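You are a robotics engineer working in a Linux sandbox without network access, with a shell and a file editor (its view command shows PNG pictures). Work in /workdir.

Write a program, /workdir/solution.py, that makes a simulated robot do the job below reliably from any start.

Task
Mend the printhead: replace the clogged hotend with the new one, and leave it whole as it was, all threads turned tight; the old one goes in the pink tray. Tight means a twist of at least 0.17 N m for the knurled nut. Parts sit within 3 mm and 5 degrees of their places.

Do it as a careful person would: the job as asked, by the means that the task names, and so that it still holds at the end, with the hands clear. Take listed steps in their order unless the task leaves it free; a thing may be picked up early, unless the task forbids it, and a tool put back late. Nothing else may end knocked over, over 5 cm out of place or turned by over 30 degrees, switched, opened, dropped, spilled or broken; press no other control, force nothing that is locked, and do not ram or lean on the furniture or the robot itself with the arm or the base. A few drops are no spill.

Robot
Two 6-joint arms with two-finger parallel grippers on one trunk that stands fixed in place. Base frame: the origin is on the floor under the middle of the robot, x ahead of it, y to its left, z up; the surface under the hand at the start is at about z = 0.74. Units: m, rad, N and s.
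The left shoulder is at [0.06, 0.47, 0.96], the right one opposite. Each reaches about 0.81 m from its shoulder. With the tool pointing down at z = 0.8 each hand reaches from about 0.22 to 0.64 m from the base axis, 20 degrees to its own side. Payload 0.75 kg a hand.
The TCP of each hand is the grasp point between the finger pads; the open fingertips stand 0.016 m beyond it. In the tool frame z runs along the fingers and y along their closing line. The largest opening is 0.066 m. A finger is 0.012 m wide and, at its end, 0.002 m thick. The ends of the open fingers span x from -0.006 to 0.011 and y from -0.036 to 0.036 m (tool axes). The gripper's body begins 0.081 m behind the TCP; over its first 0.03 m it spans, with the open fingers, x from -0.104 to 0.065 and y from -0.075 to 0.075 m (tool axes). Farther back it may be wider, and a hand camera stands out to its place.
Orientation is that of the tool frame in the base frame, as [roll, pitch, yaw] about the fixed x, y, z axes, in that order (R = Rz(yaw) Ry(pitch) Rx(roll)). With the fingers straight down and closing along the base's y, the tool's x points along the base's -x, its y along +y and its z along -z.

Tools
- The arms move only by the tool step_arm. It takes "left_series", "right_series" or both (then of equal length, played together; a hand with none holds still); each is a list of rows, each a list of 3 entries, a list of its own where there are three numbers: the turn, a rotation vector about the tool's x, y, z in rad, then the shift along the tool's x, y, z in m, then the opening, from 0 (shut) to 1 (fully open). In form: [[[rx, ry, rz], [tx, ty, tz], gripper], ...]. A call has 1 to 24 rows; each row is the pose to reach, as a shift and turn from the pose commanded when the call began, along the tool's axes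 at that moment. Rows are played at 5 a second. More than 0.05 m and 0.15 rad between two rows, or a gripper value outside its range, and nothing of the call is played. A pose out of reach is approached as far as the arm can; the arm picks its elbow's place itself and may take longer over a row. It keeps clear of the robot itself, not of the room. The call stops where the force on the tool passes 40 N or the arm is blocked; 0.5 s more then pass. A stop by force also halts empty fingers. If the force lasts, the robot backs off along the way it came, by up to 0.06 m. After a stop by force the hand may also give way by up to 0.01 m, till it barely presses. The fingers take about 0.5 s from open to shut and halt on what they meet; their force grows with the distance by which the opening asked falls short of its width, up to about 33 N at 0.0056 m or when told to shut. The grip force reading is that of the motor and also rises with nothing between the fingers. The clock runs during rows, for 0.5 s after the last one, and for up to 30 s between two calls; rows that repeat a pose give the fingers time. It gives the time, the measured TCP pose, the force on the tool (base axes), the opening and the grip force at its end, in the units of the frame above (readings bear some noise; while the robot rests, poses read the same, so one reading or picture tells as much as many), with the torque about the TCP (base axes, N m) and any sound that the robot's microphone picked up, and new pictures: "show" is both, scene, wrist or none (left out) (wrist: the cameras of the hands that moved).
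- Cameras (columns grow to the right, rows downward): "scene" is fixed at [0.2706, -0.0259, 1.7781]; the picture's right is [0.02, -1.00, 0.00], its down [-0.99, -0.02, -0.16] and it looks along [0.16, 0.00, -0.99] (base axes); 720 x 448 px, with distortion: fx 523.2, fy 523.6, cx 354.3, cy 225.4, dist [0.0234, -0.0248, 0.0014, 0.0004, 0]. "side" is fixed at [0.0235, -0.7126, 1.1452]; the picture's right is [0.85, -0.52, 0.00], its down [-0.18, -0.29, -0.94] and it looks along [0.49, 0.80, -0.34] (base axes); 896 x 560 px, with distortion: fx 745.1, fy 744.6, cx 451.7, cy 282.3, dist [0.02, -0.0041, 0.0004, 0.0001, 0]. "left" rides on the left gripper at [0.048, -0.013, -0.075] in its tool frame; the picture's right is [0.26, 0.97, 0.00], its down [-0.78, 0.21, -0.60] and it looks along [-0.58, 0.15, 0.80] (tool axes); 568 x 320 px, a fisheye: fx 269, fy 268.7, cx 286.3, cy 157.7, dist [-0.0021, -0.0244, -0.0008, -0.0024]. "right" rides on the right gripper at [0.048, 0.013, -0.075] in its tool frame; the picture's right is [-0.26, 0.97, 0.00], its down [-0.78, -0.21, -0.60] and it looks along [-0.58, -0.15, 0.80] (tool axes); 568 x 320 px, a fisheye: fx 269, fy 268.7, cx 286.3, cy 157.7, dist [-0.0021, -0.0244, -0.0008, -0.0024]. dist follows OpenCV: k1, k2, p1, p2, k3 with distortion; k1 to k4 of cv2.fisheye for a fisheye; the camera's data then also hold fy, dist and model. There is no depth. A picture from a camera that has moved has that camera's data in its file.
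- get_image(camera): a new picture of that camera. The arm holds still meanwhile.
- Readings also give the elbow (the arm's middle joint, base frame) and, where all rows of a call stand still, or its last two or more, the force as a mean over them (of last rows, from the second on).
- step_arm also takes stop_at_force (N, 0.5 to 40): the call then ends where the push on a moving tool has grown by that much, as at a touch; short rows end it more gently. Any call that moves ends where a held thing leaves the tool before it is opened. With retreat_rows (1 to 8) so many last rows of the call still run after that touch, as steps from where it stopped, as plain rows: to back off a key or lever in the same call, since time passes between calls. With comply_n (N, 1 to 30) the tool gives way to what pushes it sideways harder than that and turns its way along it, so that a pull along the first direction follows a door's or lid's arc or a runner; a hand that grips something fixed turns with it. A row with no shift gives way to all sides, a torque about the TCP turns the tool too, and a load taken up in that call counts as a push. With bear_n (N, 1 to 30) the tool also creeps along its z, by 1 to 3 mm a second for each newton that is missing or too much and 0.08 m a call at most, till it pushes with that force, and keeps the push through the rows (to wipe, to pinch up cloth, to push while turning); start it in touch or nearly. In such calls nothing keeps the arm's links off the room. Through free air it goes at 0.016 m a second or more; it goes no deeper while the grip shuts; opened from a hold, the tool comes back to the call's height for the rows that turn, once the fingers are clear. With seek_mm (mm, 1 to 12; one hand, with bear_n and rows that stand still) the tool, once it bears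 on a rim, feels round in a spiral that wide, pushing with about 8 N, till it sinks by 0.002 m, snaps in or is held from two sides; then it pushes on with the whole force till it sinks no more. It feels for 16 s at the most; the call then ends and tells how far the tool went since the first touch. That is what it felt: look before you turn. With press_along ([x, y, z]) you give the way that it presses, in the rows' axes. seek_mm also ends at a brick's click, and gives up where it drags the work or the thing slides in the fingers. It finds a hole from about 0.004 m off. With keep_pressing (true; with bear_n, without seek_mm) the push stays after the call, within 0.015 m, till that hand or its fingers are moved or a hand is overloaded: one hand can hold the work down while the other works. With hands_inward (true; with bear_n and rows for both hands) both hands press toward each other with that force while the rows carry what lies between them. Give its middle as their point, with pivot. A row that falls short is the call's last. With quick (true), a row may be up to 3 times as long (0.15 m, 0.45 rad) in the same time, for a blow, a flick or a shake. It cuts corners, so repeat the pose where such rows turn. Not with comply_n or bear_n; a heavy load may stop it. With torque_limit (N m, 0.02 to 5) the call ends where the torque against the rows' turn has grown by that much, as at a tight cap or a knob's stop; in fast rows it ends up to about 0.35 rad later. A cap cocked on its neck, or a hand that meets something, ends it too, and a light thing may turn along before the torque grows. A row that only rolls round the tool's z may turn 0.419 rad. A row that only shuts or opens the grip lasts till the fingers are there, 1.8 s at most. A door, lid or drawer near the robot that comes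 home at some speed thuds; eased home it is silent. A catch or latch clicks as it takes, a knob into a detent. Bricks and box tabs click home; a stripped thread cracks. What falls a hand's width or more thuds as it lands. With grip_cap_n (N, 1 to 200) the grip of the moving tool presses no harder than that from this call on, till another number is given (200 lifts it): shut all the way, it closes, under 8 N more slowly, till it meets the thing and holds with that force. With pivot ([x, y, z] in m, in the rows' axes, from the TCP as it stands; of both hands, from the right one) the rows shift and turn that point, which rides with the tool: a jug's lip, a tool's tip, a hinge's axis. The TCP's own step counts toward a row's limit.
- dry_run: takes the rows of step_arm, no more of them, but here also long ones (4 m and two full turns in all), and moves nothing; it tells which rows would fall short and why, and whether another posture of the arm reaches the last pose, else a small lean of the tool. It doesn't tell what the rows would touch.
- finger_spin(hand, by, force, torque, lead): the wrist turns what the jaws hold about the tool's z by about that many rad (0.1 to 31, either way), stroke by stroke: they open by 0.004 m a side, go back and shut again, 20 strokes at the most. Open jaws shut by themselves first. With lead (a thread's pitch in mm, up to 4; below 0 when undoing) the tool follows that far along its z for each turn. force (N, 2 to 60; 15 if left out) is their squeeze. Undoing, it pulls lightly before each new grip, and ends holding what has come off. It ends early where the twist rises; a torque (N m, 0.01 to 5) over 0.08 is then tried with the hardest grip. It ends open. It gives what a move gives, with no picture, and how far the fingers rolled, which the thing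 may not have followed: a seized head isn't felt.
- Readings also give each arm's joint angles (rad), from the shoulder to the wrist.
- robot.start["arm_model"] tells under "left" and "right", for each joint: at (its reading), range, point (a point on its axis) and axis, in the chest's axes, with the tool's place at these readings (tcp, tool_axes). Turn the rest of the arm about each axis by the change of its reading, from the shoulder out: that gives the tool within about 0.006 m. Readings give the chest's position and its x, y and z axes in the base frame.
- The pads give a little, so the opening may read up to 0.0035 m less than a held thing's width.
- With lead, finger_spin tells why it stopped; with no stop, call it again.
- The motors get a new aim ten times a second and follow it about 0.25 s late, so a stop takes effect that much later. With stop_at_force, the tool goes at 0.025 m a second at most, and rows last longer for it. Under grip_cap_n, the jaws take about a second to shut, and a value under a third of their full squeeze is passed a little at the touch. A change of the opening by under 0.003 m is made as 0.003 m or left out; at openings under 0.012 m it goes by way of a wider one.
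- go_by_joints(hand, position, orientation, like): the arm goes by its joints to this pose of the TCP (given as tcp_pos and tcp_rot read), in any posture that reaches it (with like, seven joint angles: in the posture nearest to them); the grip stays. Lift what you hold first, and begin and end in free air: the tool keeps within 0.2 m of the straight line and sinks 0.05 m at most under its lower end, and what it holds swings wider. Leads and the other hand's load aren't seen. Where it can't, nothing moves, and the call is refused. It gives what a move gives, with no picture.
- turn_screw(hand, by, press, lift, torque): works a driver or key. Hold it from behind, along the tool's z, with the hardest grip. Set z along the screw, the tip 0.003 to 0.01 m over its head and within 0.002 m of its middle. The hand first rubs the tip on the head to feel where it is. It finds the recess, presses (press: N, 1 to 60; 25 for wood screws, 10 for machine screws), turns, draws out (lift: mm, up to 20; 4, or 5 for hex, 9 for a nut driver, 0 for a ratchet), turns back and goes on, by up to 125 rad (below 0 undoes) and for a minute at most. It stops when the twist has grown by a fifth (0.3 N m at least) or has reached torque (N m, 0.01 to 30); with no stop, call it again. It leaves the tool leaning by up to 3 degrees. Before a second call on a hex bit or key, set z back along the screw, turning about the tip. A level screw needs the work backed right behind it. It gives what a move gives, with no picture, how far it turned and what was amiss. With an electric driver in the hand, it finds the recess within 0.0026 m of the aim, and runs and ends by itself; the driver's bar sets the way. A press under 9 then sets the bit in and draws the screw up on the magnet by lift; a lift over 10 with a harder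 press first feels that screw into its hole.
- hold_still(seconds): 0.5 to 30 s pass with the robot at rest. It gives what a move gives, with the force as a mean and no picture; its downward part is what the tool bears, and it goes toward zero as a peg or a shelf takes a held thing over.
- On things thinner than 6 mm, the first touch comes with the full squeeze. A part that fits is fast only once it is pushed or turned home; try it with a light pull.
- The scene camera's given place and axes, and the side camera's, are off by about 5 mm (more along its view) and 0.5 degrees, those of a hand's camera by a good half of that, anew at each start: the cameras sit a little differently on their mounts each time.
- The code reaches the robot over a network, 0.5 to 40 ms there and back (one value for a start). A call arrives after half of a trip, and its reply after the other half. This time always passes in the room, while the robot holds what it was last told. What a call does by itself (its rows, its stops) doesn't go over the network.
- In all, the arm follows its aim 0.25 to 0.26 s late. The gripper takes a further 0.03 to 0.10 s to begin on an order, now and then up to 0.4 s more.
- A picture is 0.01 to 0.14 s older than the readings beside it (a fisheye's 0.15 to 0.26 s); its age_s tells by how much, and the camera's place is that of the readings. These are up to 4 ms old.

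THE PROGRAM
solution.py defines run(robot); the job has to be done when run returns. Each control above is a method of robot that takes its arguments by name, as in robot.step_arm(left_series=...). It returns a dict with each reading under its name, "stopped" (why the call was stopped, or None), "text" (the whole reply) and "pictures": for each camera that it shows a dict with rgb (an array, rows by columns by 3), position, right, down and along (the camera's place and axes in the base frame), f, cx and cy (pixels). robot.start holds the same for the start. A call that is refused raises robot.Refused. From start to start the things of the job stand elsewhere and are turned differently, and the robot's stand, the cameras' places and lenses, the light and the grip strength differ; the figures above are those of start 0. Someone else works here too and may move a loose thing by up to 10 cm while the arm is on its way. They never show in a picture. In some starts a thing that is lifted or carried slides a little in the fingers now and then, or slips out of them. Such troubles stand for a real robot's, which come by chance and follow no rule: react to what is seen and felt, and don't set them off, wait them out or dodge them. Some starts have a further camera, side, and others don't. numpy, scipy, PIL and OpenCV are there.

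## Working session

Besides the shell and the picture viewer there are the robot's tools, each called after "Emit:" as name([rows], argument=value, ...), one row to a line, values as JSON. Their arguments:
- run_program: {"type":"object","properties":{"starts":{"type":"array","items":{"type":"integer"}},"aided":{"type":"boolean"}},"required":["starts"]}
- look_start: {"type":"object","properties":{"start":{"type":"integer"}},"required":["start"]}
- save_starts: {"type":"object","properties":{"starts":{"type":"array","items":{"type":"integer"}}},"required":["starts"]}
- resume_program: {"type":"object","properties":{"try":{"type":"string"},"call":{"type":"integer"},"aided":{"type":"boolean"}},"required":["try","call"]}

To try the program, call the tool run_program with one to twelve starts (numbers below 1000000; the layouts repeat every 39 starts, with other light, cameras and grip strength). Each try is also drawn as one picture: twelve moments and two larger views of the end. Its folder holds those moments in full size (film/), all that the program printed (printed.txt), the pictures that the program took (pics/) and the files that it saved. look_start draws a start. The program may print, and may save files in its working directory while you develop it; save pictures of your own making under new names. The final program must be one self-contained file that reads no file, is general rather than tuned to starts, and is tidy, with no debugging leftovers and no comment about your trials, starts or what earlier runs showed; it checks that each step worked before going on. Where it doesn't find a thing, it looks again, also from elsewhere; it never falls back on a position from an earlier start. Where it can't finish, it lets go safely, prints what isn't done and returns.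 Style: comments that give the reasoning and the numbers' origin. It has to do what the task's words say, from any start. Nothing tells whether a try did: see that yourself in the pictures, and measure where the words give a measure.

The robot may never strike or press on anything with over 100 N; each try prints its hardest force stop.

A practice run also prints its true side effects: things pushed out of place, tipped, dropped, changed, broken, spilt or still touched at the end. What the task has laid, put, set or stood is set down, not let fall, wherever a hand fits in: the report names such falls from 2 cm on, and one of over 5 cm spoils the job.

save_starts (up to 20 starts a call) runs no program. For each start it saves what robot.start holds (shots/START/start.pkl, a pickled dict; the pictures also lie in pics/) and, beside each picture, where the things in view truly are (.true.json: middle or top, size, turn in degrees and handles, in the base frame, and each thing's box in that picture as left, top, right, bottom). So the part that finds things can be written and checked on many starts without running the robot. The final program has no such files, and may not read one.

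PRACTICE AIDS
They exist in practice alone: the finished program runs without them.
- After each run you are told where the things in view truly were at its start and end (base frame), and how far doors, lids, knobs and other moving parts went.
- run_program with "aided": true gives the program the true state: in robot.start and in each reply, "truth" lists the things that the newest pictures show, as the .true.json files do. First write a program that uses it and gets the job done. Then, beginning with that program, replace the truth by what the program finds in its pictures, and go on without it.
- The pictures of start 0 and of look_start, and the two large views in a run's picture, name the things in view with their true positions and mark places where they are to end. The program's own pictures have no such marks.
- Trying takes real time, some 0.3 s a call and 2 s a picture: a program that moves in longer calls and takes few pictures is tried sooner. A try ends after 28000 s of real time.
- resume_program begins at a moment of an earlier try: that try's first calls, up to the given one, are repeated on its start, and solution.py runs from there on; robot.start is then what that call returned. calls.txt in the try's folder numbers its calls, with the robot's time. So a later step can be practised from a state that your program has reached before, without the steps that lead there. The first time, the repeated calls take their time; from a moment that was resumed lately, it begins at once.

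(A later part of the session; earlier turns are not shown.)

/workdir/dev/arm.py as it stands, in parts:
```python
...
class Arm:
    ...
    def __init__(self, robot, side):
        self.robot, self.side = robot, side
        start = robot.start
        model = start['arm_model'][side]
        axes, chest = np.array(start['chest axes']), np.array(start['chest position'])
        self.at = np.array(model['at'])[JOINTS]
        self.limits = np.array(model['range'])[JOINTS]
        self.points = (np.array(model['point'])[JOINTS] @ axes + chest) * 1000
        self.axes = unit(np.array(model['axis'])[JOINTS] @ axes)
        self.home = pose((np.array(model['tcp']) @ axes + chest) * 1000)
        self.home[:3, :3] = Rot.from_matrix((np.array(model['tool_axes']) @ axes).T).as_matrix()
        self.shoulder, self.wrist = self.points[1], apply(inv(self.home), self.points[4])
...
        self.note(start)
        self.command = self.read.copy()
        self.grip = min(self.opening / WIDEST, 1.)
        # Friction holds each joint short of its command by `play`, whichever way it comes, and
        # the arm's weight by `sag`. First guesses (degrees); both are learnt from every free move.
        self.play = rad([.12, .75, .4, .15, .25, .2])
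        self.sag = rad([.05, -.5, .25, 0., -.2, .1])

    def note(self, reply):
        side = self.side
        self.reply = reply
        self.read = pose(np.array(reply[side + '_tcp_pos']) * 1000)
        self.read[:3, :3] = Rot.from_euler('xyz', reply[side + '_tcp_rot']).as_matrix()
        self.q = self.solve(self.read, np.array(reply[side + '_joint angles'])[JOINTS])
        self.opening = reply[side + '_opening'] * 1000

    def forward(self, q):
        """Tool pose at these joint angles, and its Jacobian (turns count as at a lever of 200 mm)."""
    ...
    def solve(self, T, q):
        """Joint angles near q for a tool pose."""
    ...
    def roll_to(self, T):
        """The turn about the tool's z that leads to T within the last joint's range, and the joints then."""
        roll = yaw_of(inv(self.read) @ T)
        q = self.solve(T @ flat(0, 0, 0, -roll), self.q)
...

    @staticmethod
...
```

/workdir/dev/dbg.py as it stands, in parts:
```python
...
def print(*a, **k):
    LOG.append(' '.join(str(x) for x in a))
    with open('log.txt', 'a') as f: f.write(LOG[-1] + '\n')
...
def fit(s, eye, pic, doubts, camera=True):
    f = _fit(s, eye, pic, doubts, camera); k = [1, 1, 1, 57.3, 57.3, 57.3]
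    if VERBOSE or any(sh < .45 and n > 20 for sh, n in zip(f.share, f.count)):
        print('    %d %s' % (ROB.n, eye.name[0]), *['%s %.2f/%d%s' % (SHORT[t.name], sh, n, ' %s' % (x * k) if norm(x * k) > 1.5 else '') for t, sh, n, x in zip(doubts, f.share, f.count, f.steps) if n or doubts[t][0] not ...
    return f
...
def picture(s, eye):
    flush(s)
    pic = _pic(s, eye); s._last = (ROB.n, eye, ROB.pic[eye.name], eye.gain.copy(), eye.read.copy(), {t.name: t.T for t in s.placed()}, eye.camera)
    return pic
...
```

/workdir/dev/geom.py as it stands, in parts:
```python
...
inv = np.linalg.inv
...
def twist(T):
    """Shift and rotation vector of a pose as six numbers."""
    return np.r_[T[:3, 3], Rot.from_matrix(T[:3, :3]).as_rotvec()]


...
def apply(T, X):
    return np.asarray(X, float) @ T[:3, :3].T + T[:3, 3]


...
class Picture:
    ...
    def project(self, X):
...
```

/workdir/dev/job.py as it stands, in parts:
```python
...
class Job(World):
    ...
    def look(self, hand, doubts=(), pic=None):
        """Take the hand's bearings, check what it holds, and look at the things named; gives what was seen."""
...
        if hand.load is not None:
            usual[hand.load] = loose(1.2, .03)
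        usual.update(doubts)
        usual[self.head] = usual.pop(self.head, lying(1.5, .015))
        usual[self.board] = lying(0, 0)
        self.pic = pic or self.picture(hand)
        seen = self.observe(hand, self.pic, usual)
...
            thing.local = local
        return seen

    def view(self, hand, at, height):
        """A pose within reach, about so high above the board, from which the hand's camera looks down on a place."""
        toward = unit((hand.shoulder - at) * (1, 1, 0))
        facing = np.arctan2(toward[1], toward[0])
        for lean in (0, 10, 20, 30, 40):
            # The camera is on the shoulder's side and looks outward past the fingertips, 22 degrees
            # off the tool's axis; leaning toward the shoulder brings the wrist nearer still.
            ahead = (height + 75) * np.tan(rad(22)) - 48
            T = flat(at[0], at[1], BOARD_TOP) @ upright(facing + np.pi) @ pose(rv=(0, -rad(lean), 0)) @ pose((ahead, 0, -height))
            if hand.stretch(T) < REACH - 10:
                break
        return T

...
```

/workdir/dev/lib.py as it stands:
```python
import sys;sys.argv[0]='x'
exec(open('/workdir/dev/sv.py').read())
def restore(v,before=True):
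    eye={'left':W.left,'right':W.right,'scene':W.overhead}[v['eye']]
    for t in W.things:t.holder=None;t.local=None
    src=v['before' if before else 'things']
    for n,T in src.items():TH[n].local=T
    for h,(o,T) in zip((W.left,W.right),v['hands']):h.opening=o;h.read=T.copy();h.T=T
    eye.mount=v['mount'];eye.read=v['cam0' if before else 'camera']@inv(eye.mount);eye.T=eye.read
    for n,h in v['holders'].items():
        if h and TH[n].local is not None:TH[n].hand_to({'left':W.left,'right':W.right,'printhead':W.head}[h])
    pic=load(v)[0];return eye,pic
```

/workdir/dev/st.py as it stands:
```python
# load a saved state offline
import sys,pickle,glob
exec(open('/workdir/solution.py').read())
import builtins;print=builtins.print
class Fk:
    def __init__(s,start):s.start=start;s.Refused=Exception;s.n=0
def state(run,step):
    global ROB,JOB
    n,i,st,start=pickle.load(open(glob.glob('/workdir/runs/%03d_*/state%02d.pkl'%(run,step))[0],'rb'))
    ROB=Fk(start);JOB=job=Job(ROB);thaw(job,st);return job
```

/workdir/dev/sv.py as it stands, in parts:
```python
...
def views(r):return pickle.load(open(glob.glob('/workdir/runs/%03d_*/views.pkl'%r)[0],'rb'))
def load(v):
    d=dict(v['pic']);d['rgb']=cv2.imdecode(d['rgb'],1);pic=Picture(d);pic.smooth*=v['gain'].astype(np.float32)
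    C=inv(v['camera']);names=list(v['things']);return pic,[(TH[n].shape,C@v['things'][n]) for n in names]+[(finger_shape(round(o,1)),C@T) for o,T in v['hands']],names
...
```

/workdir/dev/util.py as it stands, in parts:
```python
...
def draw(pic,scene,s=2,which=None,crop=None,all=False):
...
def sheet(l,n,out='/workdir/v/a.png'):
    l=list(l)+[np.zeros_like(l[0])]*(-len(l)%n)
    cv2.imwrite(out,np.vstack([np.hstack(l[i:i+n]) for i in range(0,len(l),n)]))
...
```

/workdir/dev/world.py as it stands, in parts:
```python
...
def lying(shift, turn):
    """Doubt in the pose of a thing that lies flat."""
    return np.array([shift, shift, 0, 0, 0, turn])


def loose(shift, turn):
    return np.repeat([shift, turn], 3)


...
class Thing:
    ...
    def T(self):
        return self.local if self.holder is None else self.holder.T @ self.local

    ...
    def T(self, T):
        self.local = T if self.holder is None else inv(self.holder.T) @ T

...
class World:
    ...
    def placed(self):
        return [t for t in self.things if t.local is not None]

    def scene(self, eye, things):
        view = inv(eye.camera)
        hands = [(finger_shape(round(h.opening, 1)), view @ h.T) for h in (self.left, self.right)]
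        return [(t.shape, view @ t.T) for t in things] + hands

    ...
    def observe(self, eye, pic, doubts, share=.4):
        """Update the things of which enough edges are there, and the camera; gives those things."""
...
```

View /workdir/v/a.png

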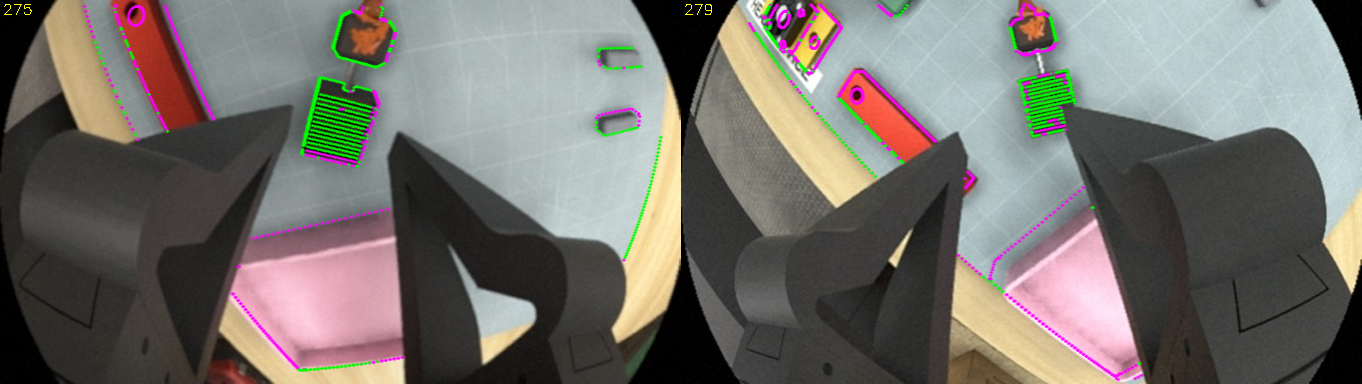

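```bash
cd /workdir/dev; python3 - <<'E'
s=open('arm.py').read()
s=s.replace('''        # The last joint's axis points against the tool's z.
        end = (q[5] - roll + np.pi) % (2 * np.pi) - np.pi
        return q[5] - end, np.r_[q[:5], end]
''','''        end = (q[5] + self.sense * roll + np.pi) % (2 * np.pi) - np.pi
        return self.sense * (end - q[5]), np.r_[q[:5], end]
''')
s=s.replace('''        self.note(start)
''','''        self.sense = np.sign(self.axes[5] @ self.home[:3, 2])      # of the last joint, against the tool's z
        self.note(start)
''',1)
open('arm.py','w').write(s)
s=open('job.py').read()
a=s.index("        riders = {t: t.local for t in self.things");b=s.index("    def view(")
s=s[:a]+'''        marks = {t: t.local for t in self.placed() if t.holder in (None, self.head) and t not in (self.head, self.board, *doubts)}
        usual = {t: lying(.7, .01) if t.holder else lying(2, .02) for t in marks}
        if hand.load is not None:
            usual[hand.load] = loose(1.2, .03)
        usual.update(doubts)
        usual[self.head] = usual.pop(self.head, lying(1.5, .015))
        usual[self.board] = lying(0, 0)
        self.pic = pic or self.picture(hand)
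        seen = self.observe(hand, self.pic, usual)
        # The other things serve as landmarks, but a glimpse of them is not worth keeping.
        for thing, local in marks.items():
            thing.local = local
        return seen

'''+s[b:]
open('job.py','w').write(s)
d=open('dbg.py').read()
d=d.replace("if n or doubts[t][0] != .7]","if n or doubts[t][0] not in (.7, 2, 1.5, 0)]")
open('dbg.py','w').write(d)
E
./build "RESUME=(23,8); LAST=11"
```

```text
(no output)
```

Emit:
resume_program(try="023_start8", call=277, aided=true)

```text
start 8: the program ran to its end; ended at 677 s after 206 calls; force stops 0; side effects: none; picture: runs/024_start8/film.png
truly, at the start (base frame, m): printhead middle [0.423, 0.156, 0.781], turned -89.0 degrees; new hotend middle [0.329, 0.262, 0.757], turned -101.0 degrees; fan duct middle [0.375, 0.155, 0.801], turned -89.0 degrees; head cover middle [0.418, 0.156, 0.802], turned -89.0 degrees; clogged hotend middle [0.4, 0.156, 0.785], turned -89.0 degrees; pink tray top [0.343, -0.116, 0.753], turned -89.0 degrees; scrap tray middle [0.343, -0.116, 0.759], turned -89.0 degrees; print head kit board middle [0.418, 0.156, 0.748], turned -89.0 degrees; print head leaflet middle [0.731, 0.223, 0.873], turned -86.0 degrees
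truly, at the end (base frame, m): printhead middle [0.421, 0.159, 0.781], turned -88.0 degrees; new hotend middle [0.398, 0.158, 0.785], turned -88.0 degrees; clamp bar middle [0.416, 0.158, 0.798], turned -88.0 degrees; fan duct middle [0.302, 0.145, 0.757], turned -89.0 degrees; knurled nut middle [0.415, 0.193, 0.81], turned -96.0 degrees; knurled nut middle [0.403, 0.325, 0.756], turned -96.0 degrees; head cover middle [0.494, 0.335, 0.773], turned -87.0 degrees; clogged hotend middle [0.344, -0.117, 0.761], turned 152.0 degrees; pink tray top [0.343, -0.115, 0.753], turned -89.0 degrees; print head kit board middle [0.417, 0.156, 0.748], turned -89.0 degrees; print head leaflet middle [0.731, 0.223, 0.873], turned -86.0 degrees; scrap tray middle [0.343, -0.115, 0.759], turned -89.0 degrees
== finished call 483 t 677 cpu 22 |  | troubles 0
```

```bash
cd /workdir; cut -c1-190 runs/024*/log.txt | head -130
```

```text
== 8 call 277 t 0 cpu 1: lay the clogged hotend in the tray
    279 r tray 0.37/30 cov 0.28/62 [-2.2  0.6  0.   0.   0.  -0.8] duct 0.82/47 [ 0.1  1.8  0.  -0.   0.  -0. ] bar 0.67/131 [ 0.8  1.2  0.  -0.   0.   0.9] old 0.24/177 [-1.7  8.5  0.  -0. 
    279 r tray 0.37/30 cov 0.28/61 [-2.3  0.6  0.   0.   0.  -0.8] duct 0.81/46 [ 0.1  1.8  0.  -0.  -0.  -0. ] bar 0.67/131 [ 0.7  1.2  0.  -0.   0.   0.9] old 0.29/214 [-0.3  7.7  0.  -0. 
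    279 r tray 0.84/64 [-1.6 -2.2  0.   0.  -0.  -0.1] cov 0.27/59 [-2.2  0.3 -0.   0.   0.  -0.6] duct 0.84/49 [ 0.1  3.1  0.   0.   0.  -0. ] bar 0.67/132 [0.4 2.5 0.  0.  0.  0.7] old 0.6
    281 r tray 0.76/82 [-2.2 -1.8  0.  -0.  -0.  -0.7] cov 0.33/70 [-1.1  1.1  0.  -0.   0.  -0.5] bar 0.75/225 old 0.93/681 [ 1.6  2.5  0.   0.   0.  -0.1] head 0.54/258 brd 0.97/110 | cam 
  283 settle 2 True [ 1.7  1.1 -0.5  0.1  0.4 -0.1] [-0.6 -0.6 -0.3 -0.2  0.7  0. ]
    285 r tray 0.41/25 [-1.2 -3.5  0.  -0.  -0.  -0.4] cov 0.52/127 [ 2.9 -0.6  0.   0.   0.   0.6] bar 0.83/141 old 0.93/651 head 0.54/249 brd 0.94/85 | cam 0.6 0.2
  285 settle 0 True [ 0.4 -0.7 -1.1  0.2  0.2 -0. ] [ 0.4 -0.7 -1.1  0.2  0.2 -0. ]
    288 r tray 0.69/46 [-2.1 -2.2  0.   0.   0.   0. ] cov 0.15/10 duct 0.64/28 [ 0.3  1.7  0.  -0.   0.  -0.1] bar 0.86/238 [0.2 1.4 0.  0.  0.  0.6] old 0.92/560 [ 0.   0.8 -0.   0.2 -2.9 
    291 r bar 0.89/8 old 0.90/569 tray 0.88/246 [-2.9 -1.9 -0.  -0.  -0.  -0. ] head 0.78/28 brd 0.89/238 | cam 6.8 0.6
    294 r tray 0.87/218 old 0.89/564 head 0.59/74 brd 0.89/193 | cam 5.7 1.7
    298 r tray 0.89/228 cov 0.15/16 old 0.90/745 [ 0.5 -2.3  0.   0.  -0.   0.2] head 0.67/226 brd 0.88/215 | cam 1.3 0.2
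   truth new hotend [-106.2  -84.3    8. ] -13/0; fan duct [   9.8 -115.4    8. ] -1/0; head cover [-173.3   84.1   24. ] 1/0; clogged hotend [273.1 -82.6  12. ] 240/0; scrap tray [271.1 -83
== 9 call 300 t 411 cpu 6: put the new hotend in
    302 l new 0.97/495 [-1.4 -1.  -0.  -0.   0.  -1.2] cov 0.45/74 duct 0.85/45 nL 0.59/110 nR 0.87/46 [ 3.7  2.5  0.   0.   0.  -0. ] head 0.67/734 [ 1.  -5.8 -0.  -0.  -0.  -0.6] brd 0.76/
    302 l new 0.63/182 [-1.7 -1.5  1.1 -2.7 -5.4  8.5] | cam 0.0 0.0
    302 l new 0.62/178 [-2.8 -3.6  1.1 -3.9 -4.8 17.6] | cam 0.0 0.0
    302 l new 0.64/205 [-1.7  1.6  0.6 -4.7 -4.9 -1.4] | cam 0.0 0.0
    305 l duct 0.84/522 bar 0.66/193 new 0.38/201 head 1.00/188 brd 0.77/111 | cam 1.5 0.5
    305 l new 0.93/197 [ 0.   0.4  0.3 -2.8  2.3 -1.5] | cam 0.0 0.0
    305 l new 0.92/187 [  0.2  -2.7   1.   -2.8  -0.3 -10.7] | cam 0.0 0.0
    305 l new 0.93/199 [ 1.2  3.6  0.5 -2.5  1.7  7.8] | cam 0.0 0.0
    309 l cov 0.55/179 [ 1.6 -0.2  0.   0.   0.   0.5] duct 0.86/285 nL 0.58/104 bar 1.00/9 new 0.98/432 [-0.1 -0.5 -0.4  1.3 -0.7  0.3] head 0.87/297 brd 0.87/108 | cam 1.4 1.1
    311 l cov 0.53/83 [-1.8 -1.6  0.   0.   0.  -0.1] duct 0.82/206 nL 0.58/107 new 0.95/480 [-0.1 -0.6 -0.   1.  -1.2  0.2] head 0.88/263 brd 0.97/110 | cam 2.0 0.3
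  312 settle 1 True [ 0.6  0.2  1.4  0.5 -1.3  0.2] [ 0.5 -0.4  0.2  0.2 -1.5 -0.1]
    314 l cov 0.58/59 [-0.6  2.   0.   0.   0.   0. ] duct 0.85/139 [-0.4 -1.6  0.  -0.  -0.   0.6] nL 0.57/104 new 0.96/468 head 0.91/255 brd 0.98/106 | cam 0.6 0.2
  316 settle 2 True [-1.5  0.3 -0.6  0.4  0.1 -0.3] [-0.1 -0.1  0.1  0.1 -0.1  0. ]
    319 l cov 0.48/73 [ 0.1 -1.7  0.  -0.   0.   0.7] duct 0.86/225 nL 0.53/65 new 0.92/494 head 0.83/164 brd 0.98/111 | cam 0.8 0.1
    323 l nL 0.62/115 nR 0.59/106 new 0.75/497 head 0.79/694 [-0.3  2.3 -0.   0.   0.   0. ] brd 0.64/103 | cam 0.6 0.2
    325 l nL 0.61/112 nR 0.58/103 [-1.4 -0.7  0.  -0.   0.  -0.1] new 0.81/531 head 0.70/584 brd 0.69/94 | cam 0.4 0.3
  333 settle 8 False [-0.   0.5  0.2 -0.3  0.4  0.5] [ 1.  -0.9  0.3 -0.6  0.2 -0. ]
  334 insert 0 -0.15 [-0.6 -0.  -0.1  0.   0.2 -0.1]
    336 l nL 0.59/110 nR 0.62/115 [-1.9 -0.4  0.   0.   0.   0.1] new 0.78/508 head 0.68/534 brd 0.73/82 | cam 0.1 0.0
  336 inserted -0.59 [-0.3  0.6 -0.6  0.1  0.3  0.2]
    339 l nL 0.59/110 nR 0.58/106 [-1.7 -0.5  0.   0.   0.   0. ] new 0.94/579 head 0.73/740 brd 0.77/114 | cam 0.5 0.1
  339 seated new hotend True [ 0.3  0.6 -1.1  0.4  0.2 -0.3]
   truth new hotend [  0.2 -18.   36. ] 0/0; clamp bar [ 119.8 -117.3    4. ] 1/0; knurled nut [-116.8   13.1    7. ] -2/0; knurled nut [-166.6   -8.2    7. ] -8/0
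== 10 call 339 t 454 cpu 12: put the clamp bar on
    343 l duct 0.77/382 bar 0.70/244 head 0.90/99 brd 0.76/143 | cam 6.6 1.0
    345 l duct 0.85/382 bar 0.82/287 head 0.71/39 brd 0.90/91 | cam 1.5 0.4
  348 settle 3 True [-1.1  0.7 -0.8  0.1  0.4  0.5] [-0.  -0.4 -0.1 -0.  -0.   0.1]
    350 l duct 0.82/369 bar 0.80/276 [-0.1 -1.7  0.  -0.   0.   0. ] head 0.77/33 brd 0.96/77 | cam 0.3 0.5
  354 settle 4 False [-0.9 -3.1  0.8 -0.4  0.6 -0.3] [ 0.9 -1.1 -0.3 -0.  -0.3  0.1]
    357 l duct 0.85/263 bar 0.75/262 [-1.3  0.4  0.4  0.7  1.6  0.2] head 1.00/29 brd 0.87/77 | cam 0.2 0.2
    360 l new 0.78/155 duct 0.82/477 nL 0.76/26 nR 0.61/114 bar 0.87/301 head 0.78/514 [-2.  -1.2 -0.  -0.  -0.  -0.3] brd 0.93/162 | cam 7.3 0.4
    362 l new 0.85/258 duct 0.82/473 nL 0.71/60 nR 0.59/109 bar 0.83/212 head 0.78/567 brd 0.93/142 | cam 0.8 0.3
  370 settle 8 False [ 0.1  0.4 -2.7  0.9  0.1  0.2] [0.2 0.1 0.2 0.8 0.1 0.1]
  371 insert 0 14.82 [ 0.9  1.  14.8  0.2 -0.2  0.1]
    373 l new 0.70/156 duct 0.86/478 nL 0.60/61 nR 0.61/113 bar 0.80/183 head 0.69/525 brd 0.98/93 | cam 0.4 0.2
  373 inserted 0.27 [ 0.7 -0.2  0.3  0.1 -0.7  0.2]
    376 l new 0.75/235 duct 0.83/464 nL 0.57/103 nR 0.61/113 bar 0.91/205 head 0.68/621 brd 0.80/199 | cam 0.6 0.0
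  376 seated clamp bar True [ 1.1 -0.2  1.  -0.5 -0.6  0.2]
   truth new hotend [ -0.8 -18.   36. ] 0/0; clamp bar [-0.2  0.  49. ] 0/0; fan duct [   8.8 -115.4    8. ] -1/0; knurled nut [-117.8   13.1    7. ] -2/0; knurled nut [-167.6   -8.2    7. ]
== 11 call 376 t 488 cpu 15: tighten the left nut
    381 l tray 0.79/67 [ 1.6 -1.4 -0.  -0.  -0.  -0.8] new 0.54/134 cov 0.89/517 [-2.1  0.5 -0.  -0.   0.   0.5] bar 0.50/117 old 0.88/88 nL 0.59/106 [-0.9  1.2  0.   0.   0.  -1.1] head 0.5
    383 l tray 0.17/1 new 0.54/127 cov 0.87/339 [-1.7  0.1  0.   0.  -0.   0.4] nR 1.00/18 bar 0.61/92 nL 0.50/92 head 0.58/472 brd 0.59/13 | cam 0.2 0.1
  384 settle 1 True [ 1.7  0.1  1.1 -0.  -0.5  0. ] [-0.2  0.3 -0.2  0.1  0.1  0. ]
    386 l new 0.38/54 cov 0.77/206 [-2.7 -0.4 -0.   0.  -0.   0.1] nR 0.89/17 bar 0.37/20 nL 0.55/98 head 0.62/421 brd 0.07/1 | cam 0.8 0.2
    386 l new 0.34/48 cov 0.86/243 nR 0.90/18 bar 0.45/24 nL 0.60/108 [ 1.6 -0.2  0.   0.   0.  -0.4] head 0.56/379 brd 0.50/7 | cam 1.7 1.0
    386 l cov 0.13/18 [-0.3 -2.   0.   0.  -0.   0.1] nL 0.00/0 head 0.16/74 brd 0.15/8 | cam 5.4 3.4
  386 settle 0 True [ 0.5  0.3 -0.3 -0.1 -0.  -0.6] [ 0.5  0.3 -0.3 -0.1 -0.  -0.6]
    389 l new 0.72/83 cov 0.87/338 nR 1.00/10 bar 0.60/91 nL 0.52/93 head 0.55/346 brd 0.58/18 | cam 0.7 0.4
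    392 l tray 0.71/158 [ 1.9  0.   0.   0.  -0.   0.1] new 0.70/26 cov 0.86/48 duct 0.88/444 bar 0.79/166 nL 0.63/112 head 0.80/830 brd 0.81/182 | cam 1.4 0.7
    394 l tray 0.72/153 [ 2.1  0.   0.   0.  -0.   0.3] new 0.82/68 cov 0.89/47 duct 0.87/392 bar 0.79/180 nL 0.48/86 head 0.76/738 brd 0.74/170 | cam 0.5 0.2
  396 settle 2 True [ 0.4  1.5  0.6 -0.1 -0.4  0.1] [ 0.1 -0.2  0.7 -0.4 -0.3 -0.2]
  397 insert 0 6.69 [ 0.3  0.2  6.7  0.2 -0.   0.2]
    399 l tray 0.72/149 [ 2.2  0.   0.   0.  -0.   0.2] new 0.87/95 cov 0.52/28 duct 0.88/314 [ 0.9  1.2  0.  -0.   0.  -0.3] bar 0.81/199 nL 0.58/106 head 0.74/708 brd 0.68/145 | cam 0.3 0.
  399 inserted 4.26 [ 1.2  0.6  4.3 -0.5  0.5  0.2]
    402 l new 0.67/175 cov 0.52/56 duct 0.84/382 bar 0.62/76 nL 0.46/80 head 0.79/539 [-1.2 -1.1  0.   0.   0.  -0. ] brd 0.93/212 | cam 1.6 0.3
  402 nut [-34.    0.3  59.2] head yaw 0.83
  407 settle 5 True [ 1.  -2.2  3.1  0.9  0.8  0. ] [ 0.2 -0.2  0.1  0.9  0.5 -0.2]
    413 l new 0.67/173 cov 0.51/59 duct 0.80/360 bar 0.57/78 nL 0.42/73 head 0.78/533 brd 0.94/214 | cam 0.4 0.0
  413 nut [-34.    0.1  58.1] head yaw 0.80
  416 settle 3 True [ 1.3 -1.3  3.1  0.6  0.1  0. ] [-0.2  0.3  0.   0.5 -0.4 -0.1]
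    422 l new 0.69/175 cov 0.47/54 duct 0.82/353 bar 0.65/84 nL 0.44/78 head 0.75/501 brd 0.95/212 | cam 0.5 0.1
  422 nut [-34.    0.2  57. ] head yaw 0.77
  424 settle 2 True [ 2.2 -1.1  3.1  0.  -0.9  0. ] [-0.3 -0.4  0.7  0.3 -0.1 -0.4]
    430 l new 0.66/168 cov 0.47/56 duct 0.84/388 bar 0.66/84 nL 0.46/82 head 0.77/479 brd 0.91/202 | cam 0.2 0.1
  430 nut [-34.1  -0.   55.9] head yaw 0.80
  433 settle 3 True [ 1.7 -2.4  4.  -0.1 -0.5  0. ] [-0.5 -0.2 -0.6  0.4  0.3 -0. ]
    439 l new 0.67/181 cov 0.53/57 duct 0.85/392 bar 0.71/86 nL 0.49/87 head 0.78/466 brd 0.96/213 | cam 0.1 0.2
  439 nut [-34.   -0.   54.8] head yaw 0.73
  445 settle 6 False [ 2.8 -1.8  2.7  0.1 -0.4 -0. ] [ 0.4  0.4 -0.5  0.2 -0.4 -0. ]
    451 l new 0.63/160 cov 0.53/59 duct 0.86/374 bar 0.68/87 nL 0.55/100 head 0.75/486 brd 0.95/211 | cam 0.5 0.1
  451 nut [-34.2  -0.   53.7] head yaw 0.73
  453 settle 2 True [ 1.1 -1.8  2.7 -0.3 -0.6  0. ] [-0.2  0.2 -0.1  0.2 -0.1  0.2]
  456 slow 112.62 -0.53 [0.0, 0.22, 0.01]
  457 slow 66.53 -0.44 [0.07, 0.15, 0.05]
  458 slow 20.66 -0.54 [-0.03, 0.06, 0.07]
  459 slow -25.31 -0.53 [-0.02, 0.13, 0.04]
  460 slow -71.67 -0.16 [-0.09, 0.12, 0.05]
  461 slow -117.56 -0.27 [0.07, 0.25, 0.07]
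  462 slow -163.24 -0.62 [-0.18, -0.15, 0.12]
    465 l new 0.66/168 cov 0.50/55 duct 0.89/376 bar 0.64/72 nL 0.52/93 head 0.76/472 brd 0.96/209 | cam 0.2 0.3
  465 nut [-34.3  -0.1  52.9] head yaw 0.76
  466 settle 1 True [ 2.  -1.5  3.2 -0.2 -0.6  0. ] [-0.3 -0.2  1.4  0.3 -0.  -0.2]
  469 slow 112.63 -0.52 [-0.04, 0.14, 0.02]
  470 slow 66.81 -0.69 [0.0, 0.08, 0.11]
  471 slow 20.65 -0.51 [-0.07, 0.14, 0.0]
  472 slow -25.58 -0.24 [-0.22, -0.09, 0.02]
  473 slow -71.25 -0.55 [0.31, 0.21, 0.01]
   [474] stopped in row 19 (left hand): the torque grew by the amount asked; the commanded pose is now the measured one
  475 tight -106.68 -1.81 [0.18, -0.05, 0.17]
  476 tight -108.17 -2.32 [0.29, 0.42, 0.34]
  477 tight -110.10 -2.39 [0.33, 0.38, 0.38]
  478 tight -111.35 -3.15 [-0.34, -0.15, 0.41]
  479 tight -113.94 -2.56 [0.31, 0.19, 0.37]
  480 tight -115.61 -2.89 [0.06, 0.28, 0.47]
    483 l new 0.62/206 duct 0.82/403 bar 0.40/34 nL 0.63/111 head 0.80/926 brd 0.73/246 | cam 0.8 0.8
  483 seated left nut True [0.1 0.4 0.  0.5 0.1 0.1]
   truth clamp bar [ 0.8 -0.  49. ] 0/0; fan duct [   9.8 -114.4    8. ] -1/0; knurled nut [-34.2   0.2  61. ] -8/0; knurled nut [-166.5   -7.2    7. ] -8/0; clogged hotend [273.1 -81.6  12.
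== finished call 483 t 677 cpu 22
```

```bash
cd /workdir/dev; ls ../runs/024*/*.pkl; ./build "RESUME=(24,12)"
```

```text
../runs/024_start8/state08.pkl
../runs/024_start8/state09.pkl
../runs/024_start8/state10.pkl
../runs/024_start8/state11.pkl
../runs/024_start8/state12.pkl
../runs/024_start8/views.pkl
```

Emit:
resume_program(try="024_start8", call=483, aided=true)

```text
start 8: the program ran to its end; ended at 989 s after 220 calls; force stops 1, the hardest at 43 N; side effects: head cover is still touched; picture: runs/025_start8/film.png
truly, at the start (base frame, m): printhead middle [0.423, 0.156, 0.781], turned -89.0 degrees; new hotend middle [0.329, 0.262, 0.757], turned -101.0 degrees; fan duct middle [0.375, 0.155, 0.801], turned -89.0 degrees; head cover middle [0.418, 0.156, 0.802], turned -89.0 degrees; clogged hotend middle [0.4, 0.156, 0.785], turned -89.0 degrees; pink tray top [0.343, -0.116, 0.753], turned -89.0 degrees; scrap tray middle [0.343, -0.116, 0.759], turned -89.0 degrees; print head kit board middle [0.418, 0.156, 0.748], turned -89.0 degrees; print head leaflet middle [0.731, 0.223, 0.873], turned -86.0 degrees
truly, at the end (base frame, m): printhead middle [0.422, 0.158, 0.781], turned -88.0 degrees; new hotend middle [0.4, 0.157, 0.785], turned -88.0 degrees; clamp bar middle [0.417, 0.157, 0.798], turned -88.0 degrees; fan duct middle [0.374, 0.156, 0.801], turned -88.0 degrees; knurled nut middle [0.416, 0.192, 0.81], turned -96.0 degrees; knurled nut middle [0.418, 0.124, 0.81], turned -109.0 degrees; head cover middle [0.417, 0.158, 0.802], turned -88.0 degrees; clogged hotend middle [0.344, -0.117, 0.761], turned 152.0 degrees; pink tray top [0.343, -0.116, 0.753], turned -89.0 degrees; print head kit board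 middle [0.418, 0.156, 0.748], turned -89.0 degrees; scrap tray middle [0.343, -0.116, 0.759], turned -89.0 degrees; print head leaflet middle [0.731, 0.223, 0.873], turned -86.0 degrees
== 15 call 651 t 943 cpu 11: put the cover on | th>.Trouble: the left arm was stopped (stopped in row 2 (left hand): the force on the tool passed its limit at 43 N (the readings are from after the stop); the commanded pose is now the measured one)
 | troubles 0
```

```bash
cd /workdir; cut -c1-150 runs/025*/log.txt | grep -v "^    [0-9]* l " | head -80
```

```text
== 12 call 483 t 0 cpu 1: tighten the right nut
  492 settle 3 True [ 2.2 -0.4  1.3 -0.1 -0.5 -0.8] [-0.3  0.6 -0.6  0.1  0.3 -0.1]
  494 settle 0 True [-0.7  0.6 -1.2  0.1  0.2 -0.1] [-0.7  0.6 -1.2  0.1  0.2 -0.1]
  510 settle 8 False [-1.2  0.9  0.7 -0.6 -0.4  0. ] [-1.4 -0.8  0.4 -0.9 -0.3 -0.1]
  511 insert 0 5.85 [-0.3  0.1  5.8  0.2  0.2  0.1]
  513 inserted 3.81 [ 1.2  0.5  3.8 -0.6  1.6  0.4]
  516 nut [34.1  0.2 59.1] head yaw 0.59
  522 settle 6 False [ 0.7 -1.5  0.8  1.7  0.8 -0. ] [ 0.1 -0.4  0.5  1.6  0.4 -0.1]
  528 nut [33.9 -0.  57.8] head yaw 0.57
  534 settle 6 False [ 1.4 -2.   4.9  1.  -0.1 -0. ] [-0.5 -1.1  0.7  0.4 -0.3 -0.1]
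  540 nut [33.9 -0.1 56.8] head yaw 0.67
  546 settle 6 False [ 0.8 -2.7  5.5 -0.1 -0.7  0. ] [-0.7  0.2 -1.8  0.8 -0.  -0.4]
  552 nut [34.  -0.2 55.8] head yaw 0.62
  558 settle 6 False [ 1.2 -1.1  2.3  0.3 -0.8 -0. ] [ 0.2 -1.   1.  -0.1 -0.2 -0.1]
  564 nut [33.9 -0.1 54.8] head yaw 0.68
  569 settle 5 True [ 0.6 -2.3  4.2 -0.5 -0.5 -0. ] [-0.4  0.2  0.   0.3 -0.2 -0. ]
  575 nut [33.7 -0.1 54. ] head yaw 0.66
  581 settle 6 False [ 0.2 -1.   4.8 -0.3 -0.5 -0. ] [-0.2  0.4 -0.8  0.1 -0.3 -0.1]
  584 slow 112.31 -0.65 [-0.3, -0.33, 0.09]
  585 slow 66.38 -0.72 [0.4, 0.15, -0.01]
  586 slow 20.60 -0.92 [-0.21, -0.23, 0.1]
  587 slow -26.03 -0.25 [0.37, 0.06, 0.04]
  588 slow -71.96 -0.31 [0.3, 0.1, 0.01]
  589 slow -117.48 -0.79 [-0.26, -0.21, 0.05]
  590 slow -163.77 -0.52 [0.38, 0.15, 0.0]
  593 nut [33.8 -0.2 53.1] head yaw 0.65
  599 settle 6 False [ 1.1 -2.1  4.6 -0.5 -0.7  0. ] [-0.5 -0.1 -0.2  0.1 -0.3 -0.1]
  602 slow 112.51 -0.86 [-0.33, -0.34, 0.05]
  603 slow 66.34 -0.69 [0.39, 0.16, 0.04]
  604 slow 20.16 -0.49 [0.3, 0.09, 0.01]
  605 slow -25.78 -0.52 [0.36, 0.09, 0.01]
  606 slow -71.77 -0.51 [0.29, 0.02, -0.01]
   [607] stopped in row 17 (left hand): the torque grew by the amount asked; the commanded pose is now the measured one
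  608 tight -102.66 -1.83 [-0.23, -0.3, 0.13]
  609 tight -104.35 -2.15 [-0.23, -0.32, 0.17]
  610 tight -106.26 -2.23 [-0.04, -0.2, 0.26]
  611 tight -107.98 -2.52 [-0.06, -0.18, 0.26]
  612 tight -109.96 -2.53 [0.06, -0.07, 0.34]
  613 tight -111.83 -2.66 [0.07, -0.06, 0.35]
  614 tight -113.63 -2.87 [0.13, -0.05, 0.3]
  615 tight -115.67 -2.82 [0.22, -0.02, 0.38]
  616 tight -117.21 -3.29 [0.13, 0.32, 0.49]
  619 seated right nut True [-0.   0.2 -0.4  0.2  1.1  0.2]
   truth new hotend [  0.2 -18.   36. ] 0/0; clamp bar [ 0.8 -0.  49. ] 0/0; fan duct [   9.8 -115.4    8. ] -1/0; knurled nut [-34.2  -0.8  61. ] -8/
== 13 call 619 t 909 cpu 8: slide the head back
   truth 
== 14 call 619 t 909 cpu 8: put the fan duct on
  626 settle 0 True [-0.7  0.5 -0.9  0.2  0.5 -0.2] [-0.7  0.5 -0.9  0.2  0.5 -0.2]
  630 settle 2 True [ 0.8 -1.4  0.7 -0.4  0.3  0.1] [-0.7  0.5 -0.4 -0.4  0.3 -0.2]
  645 settle 6 True [-0.7 -0.8 -0.9  0.1  0.2 -0.5] [ 0.1  0.1  0.2  0.3 -0.1 -0. ]
  646 insert 0 7.62 [-0.2 -0.4  7.6 -0.3 -0.1  0.5]
  648 inserted 0.38 [ 0.4  0.2  0.4 -0.6  0.3 -0.1]
  651 seated fan duct True [ 0.4  0.4  0.6  0.5  0.2 -0.2]
   truth fan duct [  0.3 -43.   52. ] 0/0
== 15 call 651 t 943 cpu 11: put the cover on
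  661 settle 4 False [ 1.7  1.1  0.3  0.5 -0.3 -0.3] [-0.4  1.  -0.4  0.4  0.5  0.1]
  665 settle 2 True [ 1.9  1.4  0.4  0.9 -0.2 -0. ] [ 0.   0.9 -0.8  0.4  0.3 -0. ]
  682 settle 8 False [  0.5  -1.7 -12.4 -11.9  -0.7   0.4] [-5.4  6.4 -8.6 -0.9  0.  -0.1]
  683 insert 0 17.15 [ 9.1  5.3 17.1  1.4 -1.8 -0.1]
  693 settle 8 False [ -5.2  -3.6 -11.6 -11.9   0.4  -0.4] [-1.1 -1.7 -0.3 -1.5 -1.1  0.7]
  694 insert 1 2.56 [-3.4  1.3  2.6 -0.2 -0.1  0.1]
  696 inserted 2.92 [-6.8  1.1  2.9 -0.7  1.3 -0.3]
   [697] heard: snap
  698 press 8 [-4.9, 5.3, 22.2] [-7.6 -0.1  0.2 -0.3 -0.3 -0. ]
  700 press 14 [-1.4, 2.2, 34.5] [-7.5 -0.   0.   0.  -0.5  0. ]
  702 press 20 [1.1, 1.2, 39.4] [-7.6  0.1  0.1 -0.1 -0.3 -0.1]
   [703] stops so far: 1, the hardest at 43 N | stopped in row 2 (left hand): the force on the tool passed its limit at 43 N (the readings are from af
Traceback (most recent call last):
  File "solution.py", line 1525, in run
    (job.attempt(step) if hasattr(job, 'attempt') else step()); compare(job)
                                                       ~~~~^^
  File "solution.py", line 1268, in cover_on
    hand.check(hand.push((0, 0, -force), (3.3, 0, TIP)))
    ~~~~~~~~~~^^^^^^^^^^^^^^^^^^^^^^^^^^^^^^^^^^^^^^^^^^
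  File "solution.py", line 733, in check
    raise Trouble('the %s arm was stopped (%s)' % (self.side, self.reply['stopped'] or 'out of reach'))
<run_path>.Trouble: the left arm was stopped (stopped in row 2 (left hand): the force on the tool passed its limit at 43 N (the readings are from afte
```

```bash
cd /workdir; sed -n '/== 15/,$p' runs/025*/log.txt | grep "^    [0-9]* l " | grep -o "^    [0-9]* l\|cov [0-9./]* \(\[[^]]*\]\)\?\|head [0-9./]* \(\[[^]]*\]\)\?\|cam.*" | tr '\n' ' ' | sed 's/    /\n/g' | head -30; python3 dev/sv.py 25 "[661,669,672,674,696,702]" .9 3
```

```text
655 l cov 0.85/744 [-0.3  7.  -0.   0.   0.   0.1] head 0.96/99  cam 8.2 0.8
 657 l cov 0.83/710  head 0.89/91  cam 0.7 0.1
 663 l cov 0.75/642  head 0.89/81  cam 0.2 0.2
 668 l cov 0.79/678 [ 1.  -1.1  0.6 -0.4 -0.9 -0.3] head 0.90/113  cam 0.7 0.2
 672 l cov 0.78/686 [ 0.2  1.   1.1  3.6 -0.5  0.2] head 0.87/258  cam 5.3 0.9
 674 l cov 0.78/672 [-0.3  3.3  3.  12.2  0.6  0. ] head 0.89/328  cam 1.1 0.4
 685 l cov 0.83/688 [-0.5  4.   3.6 13.2  0.2  0.6] head 0.96/237  cam 2.2 0.4
 696 l cov 0.84/692 [ 0.   1.3  1.7  1.4  0.1 -0.3] head 0.89/192  cam 1.6 0.6
 698 l cov 0.83/687 [ 0.1  0.1  0.4 -2.2 -0.3  0.6] head 0.84/249  cam 0.5 0.1
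 700 l cov 0.86/681  head 0.85/246  cam 0.2 0.1
 702 l cov 0.85/697 [-0.2  0.2  1.6 -0.4  0.5 -0.1] head 0.78/212  cam 0.2 0.1 
```

View /workdir/v/a.png

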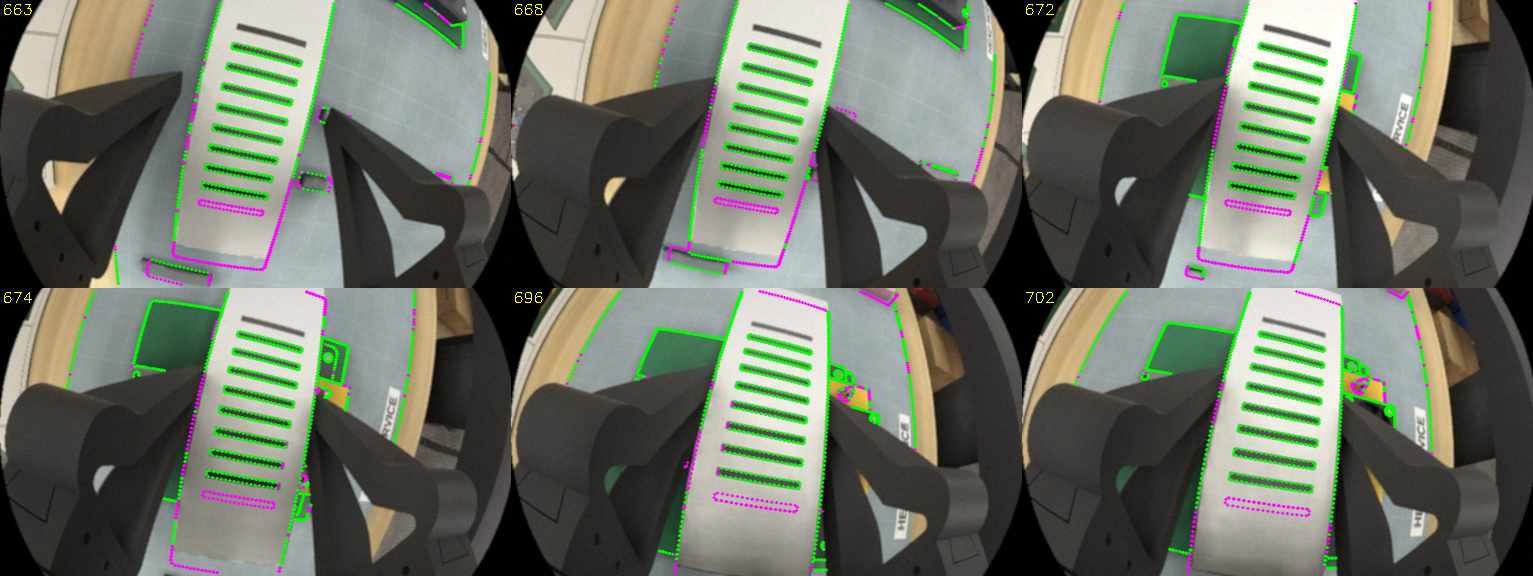

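```bash
cd /workdir; cat > dev/t6.py <<'E'
exec(open('/workdir/dev/st.py').read())
j=state(23,8)
def data(runs,side):
    D={}
    for r in runs:
        for v in pickle.load(open(glob.glob('/workdir/runs/%03d_*/views.pkl'%r)[0],'rb')):
            if v['eye']==side:D[v['n']]=(v['read'],v['camera']@inv(v['mount']),v['q'])
    return [(n,)+D[n] for n in sorted(D)]
def basis(h,read,q,kind):
    J=h.forward(q)[1].copy();J[3:]/=200;p=read[:3,3];R=read[:3,:3];B=[];S=[]
    def add(b,s):B.append(b);S.append(np.broadcast_to(s,b.shape[1]))
    sk=lambda v:np.cross(np.eye(3),v)
    if 'w' in kind:add(np.block([[np.eye(3),-sk(p-[420,100,800]).T*-1],[np.zeros((3,3)),np.eye(3)]]),[15]*3+[.02]*3)
    if 't' in kind:add(np.block([[np.zeros((3,3))],[np.eye(3)]]),.05)
    if 'j' in kind:add(J,.03)
    if 'm' in kind:add(np.block([[R,np.zeros((3,3))],[np.zeros((3,3)),R]]),[2]*3+[.02]*3)
    if 'g' in kind:add(J*(J[2]/400),.02)
    if 'l' in kind:add(J*(q-Q0),.02)
    return np.hstack(B),np.concatenate(S)
for side in ('left','right'):
  h=getattr(j,side);D=data([21,22,23,24,25],side);Q0=D[0][3]
  E=np.array([np.r_[(T-R)[:3,3],twist(T@inv(R))[3:]] for n,R,T,q in D]);k=np.array([1,1,1,57.3,57.3,57.3])
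  print(side,len(D),'mean',E.mean(0)*k,'sd',E.std(0)*k)
  for kind in ('wt','wj','wjm','wjt','wjtm','wjg','wjmg','wjmgl','wjtmgl'):
    Bs=[basis(h,R,q,kind) for n,R,T,q in D];S=Bs[0][1];w=np.array([1,1,1,250,250,250])
    A=np.vstack([b*w[:,None] for b,_ in Bs]);x=np.linalg.solve(A.T@A+np.diag(1/S**2),A.T@(E*w).ravel())
    res=E-np.array([b@x for b,_ in Bs]);print(kind,np.round(res.std(0)*k,2).tolist(),np.round(x[6:12]*57.3,1) if kind[1]=='j' else '')
E
python3 dev/t6.py
```

```text
left 119 mean [-9.2 -8.3  0.6 -1.5  0.4  3.2] sd [2.4 1.8 1.  0.3 0.4 0.3]
wt [1.8, 2.15, 0.91, 0.28, 0.43, 0.28] 
wj [0.98, 1.16, 0.77, 0.18, 0.24, 0.24] [ 0.3  0.5 -1.2  1.1 -0.4  2.5]
wjm [0.97, 1.13, 0.78, 0.17, 0.23, 0.24] [ 0.2  0.5 -1.2  1.1 -0.3  1.7]
wjt [0.96, 1.17, 0.77, 0.18, 0.24, 0.24] [-0.   0.   0.5  0.3  0.6 -1.3]
wjtm [0.97, 1.14, 0.76, 0.17, 0.23, 0.24] [-0.1 -0.1  0.3  0.3  0.4 -1.2]
wjg [0.97, 1.15, 0.76, 0.18, 0.24, 0.23] [ 0.2  1.  -1.7  1.1 -0.4  2.5]
wjmg [0.97, 1.11, 0.77, 0.16, 0.23, 0.23] [ 0.2  0.6 -1.5  1.1 -0.4  1.7]
wjmgl [0.94, 1.07, 0.76, 0.17, 0.22, 0.23] [ 0.2  0.5 -2.2  1.1 -0.2  1.7]
wjtmgl [0.94, 1.07, 0.76, 0.17, 0.22, 0.23] [-0.1 -0.1  0.4  0.3  0.7 -2.3]
right 11 mean [-10.5  -6.5   2.6   3.7   3.1  -4.5] sd [3.5 4.3 1.7 0.5 0.9 0.6]
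wt [2.3, 4.23, 1.57, 0.5, 0.91, 0.61] 
wj [0.6, 0.76, 0.49, 0.18, 0.16, 0.14] [-1.2 -0.3 -1.1  4.7 -0.9  0.2]
wjm [0.6, 0.79, 0.42, 0.18, 0.16, 0.13] [-1.2 -0.2 -1.2  4.6 -1.   0.2]
wjt [0.48, 0.64, 0.47, 0.18, 0.16, 0.13] [ 0.1  1.   0.  -1.3 -0.3 -1.3]
wjtm [0.5, 0.65, 0.41, 0.18, 0.16, 0.11] [ 0.2  1.1  0.  -1.3 -0.  -1.3]
wjg [0.57, 0.68, 0.45, 0.15, 0.15, 0.14] [-1.2 -0.2 -1.1  4.8 -1.   0.1]
wjmg [0.54, 0.73, 0.41, 0.14, 0.16, 0.13] [-1.2 -0.3 -1.   4.7 -1.1  0.1]
wjmgl [0.54, 0.64, 0.41, 0.13, 0.15, 0.11] [-1.2 -0.2 -0.4  4.4 -1.   0.1]
wjtmgl [0.43, 0.57, 0.43, 0.12, 0.15, 0.08] [ 0.4  1.4 -0.1 -1.2 -0.2 -0.3]
```

```bash
cd /workdir; cat >> dev/lib.py <<'E'
def zoom(run,n,name,size=300,draw_=True):
    v=min(views(run),key=lambda v:abs(v['n']-n));pic,scene,names=load(v);i=names.index(name)
    px=pic.project(apply(scene[i][1],scene[i][0].corners));c=(px.min(0)+px.max(0))/2;r=min(int(np.ptp(px,axis=0).max()/2*1.15),159)
    x,y=int(np.clip(c[0]-r,0,568-2*r)),int(np.clip(c[1]-r,0,320-2*r))
    return cv2.resize(draw(pic,scene,size/2/r,[i] if draw_ else [],(x,y,x+2*r,y+2*r)),(size,size))
E
cat > dev/t5.py <<'E'
exec(open('/workdir/dev/lib.py').read())
sheet([zoom(24,386,'left nut',380),zoom(24,394,'left nut',380),zoom(24,430,'left nut',380),zoom(22,145,'right nut',380),
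zoom(24,314,'new hotend',380),zoom(24,325,'new hotend',380),zoom(23,259,'clogged hotend',380),zoom(24,350,'clamp bar',380)],4)
E
python3 dev/t5.py
```

```text
(no output)
```

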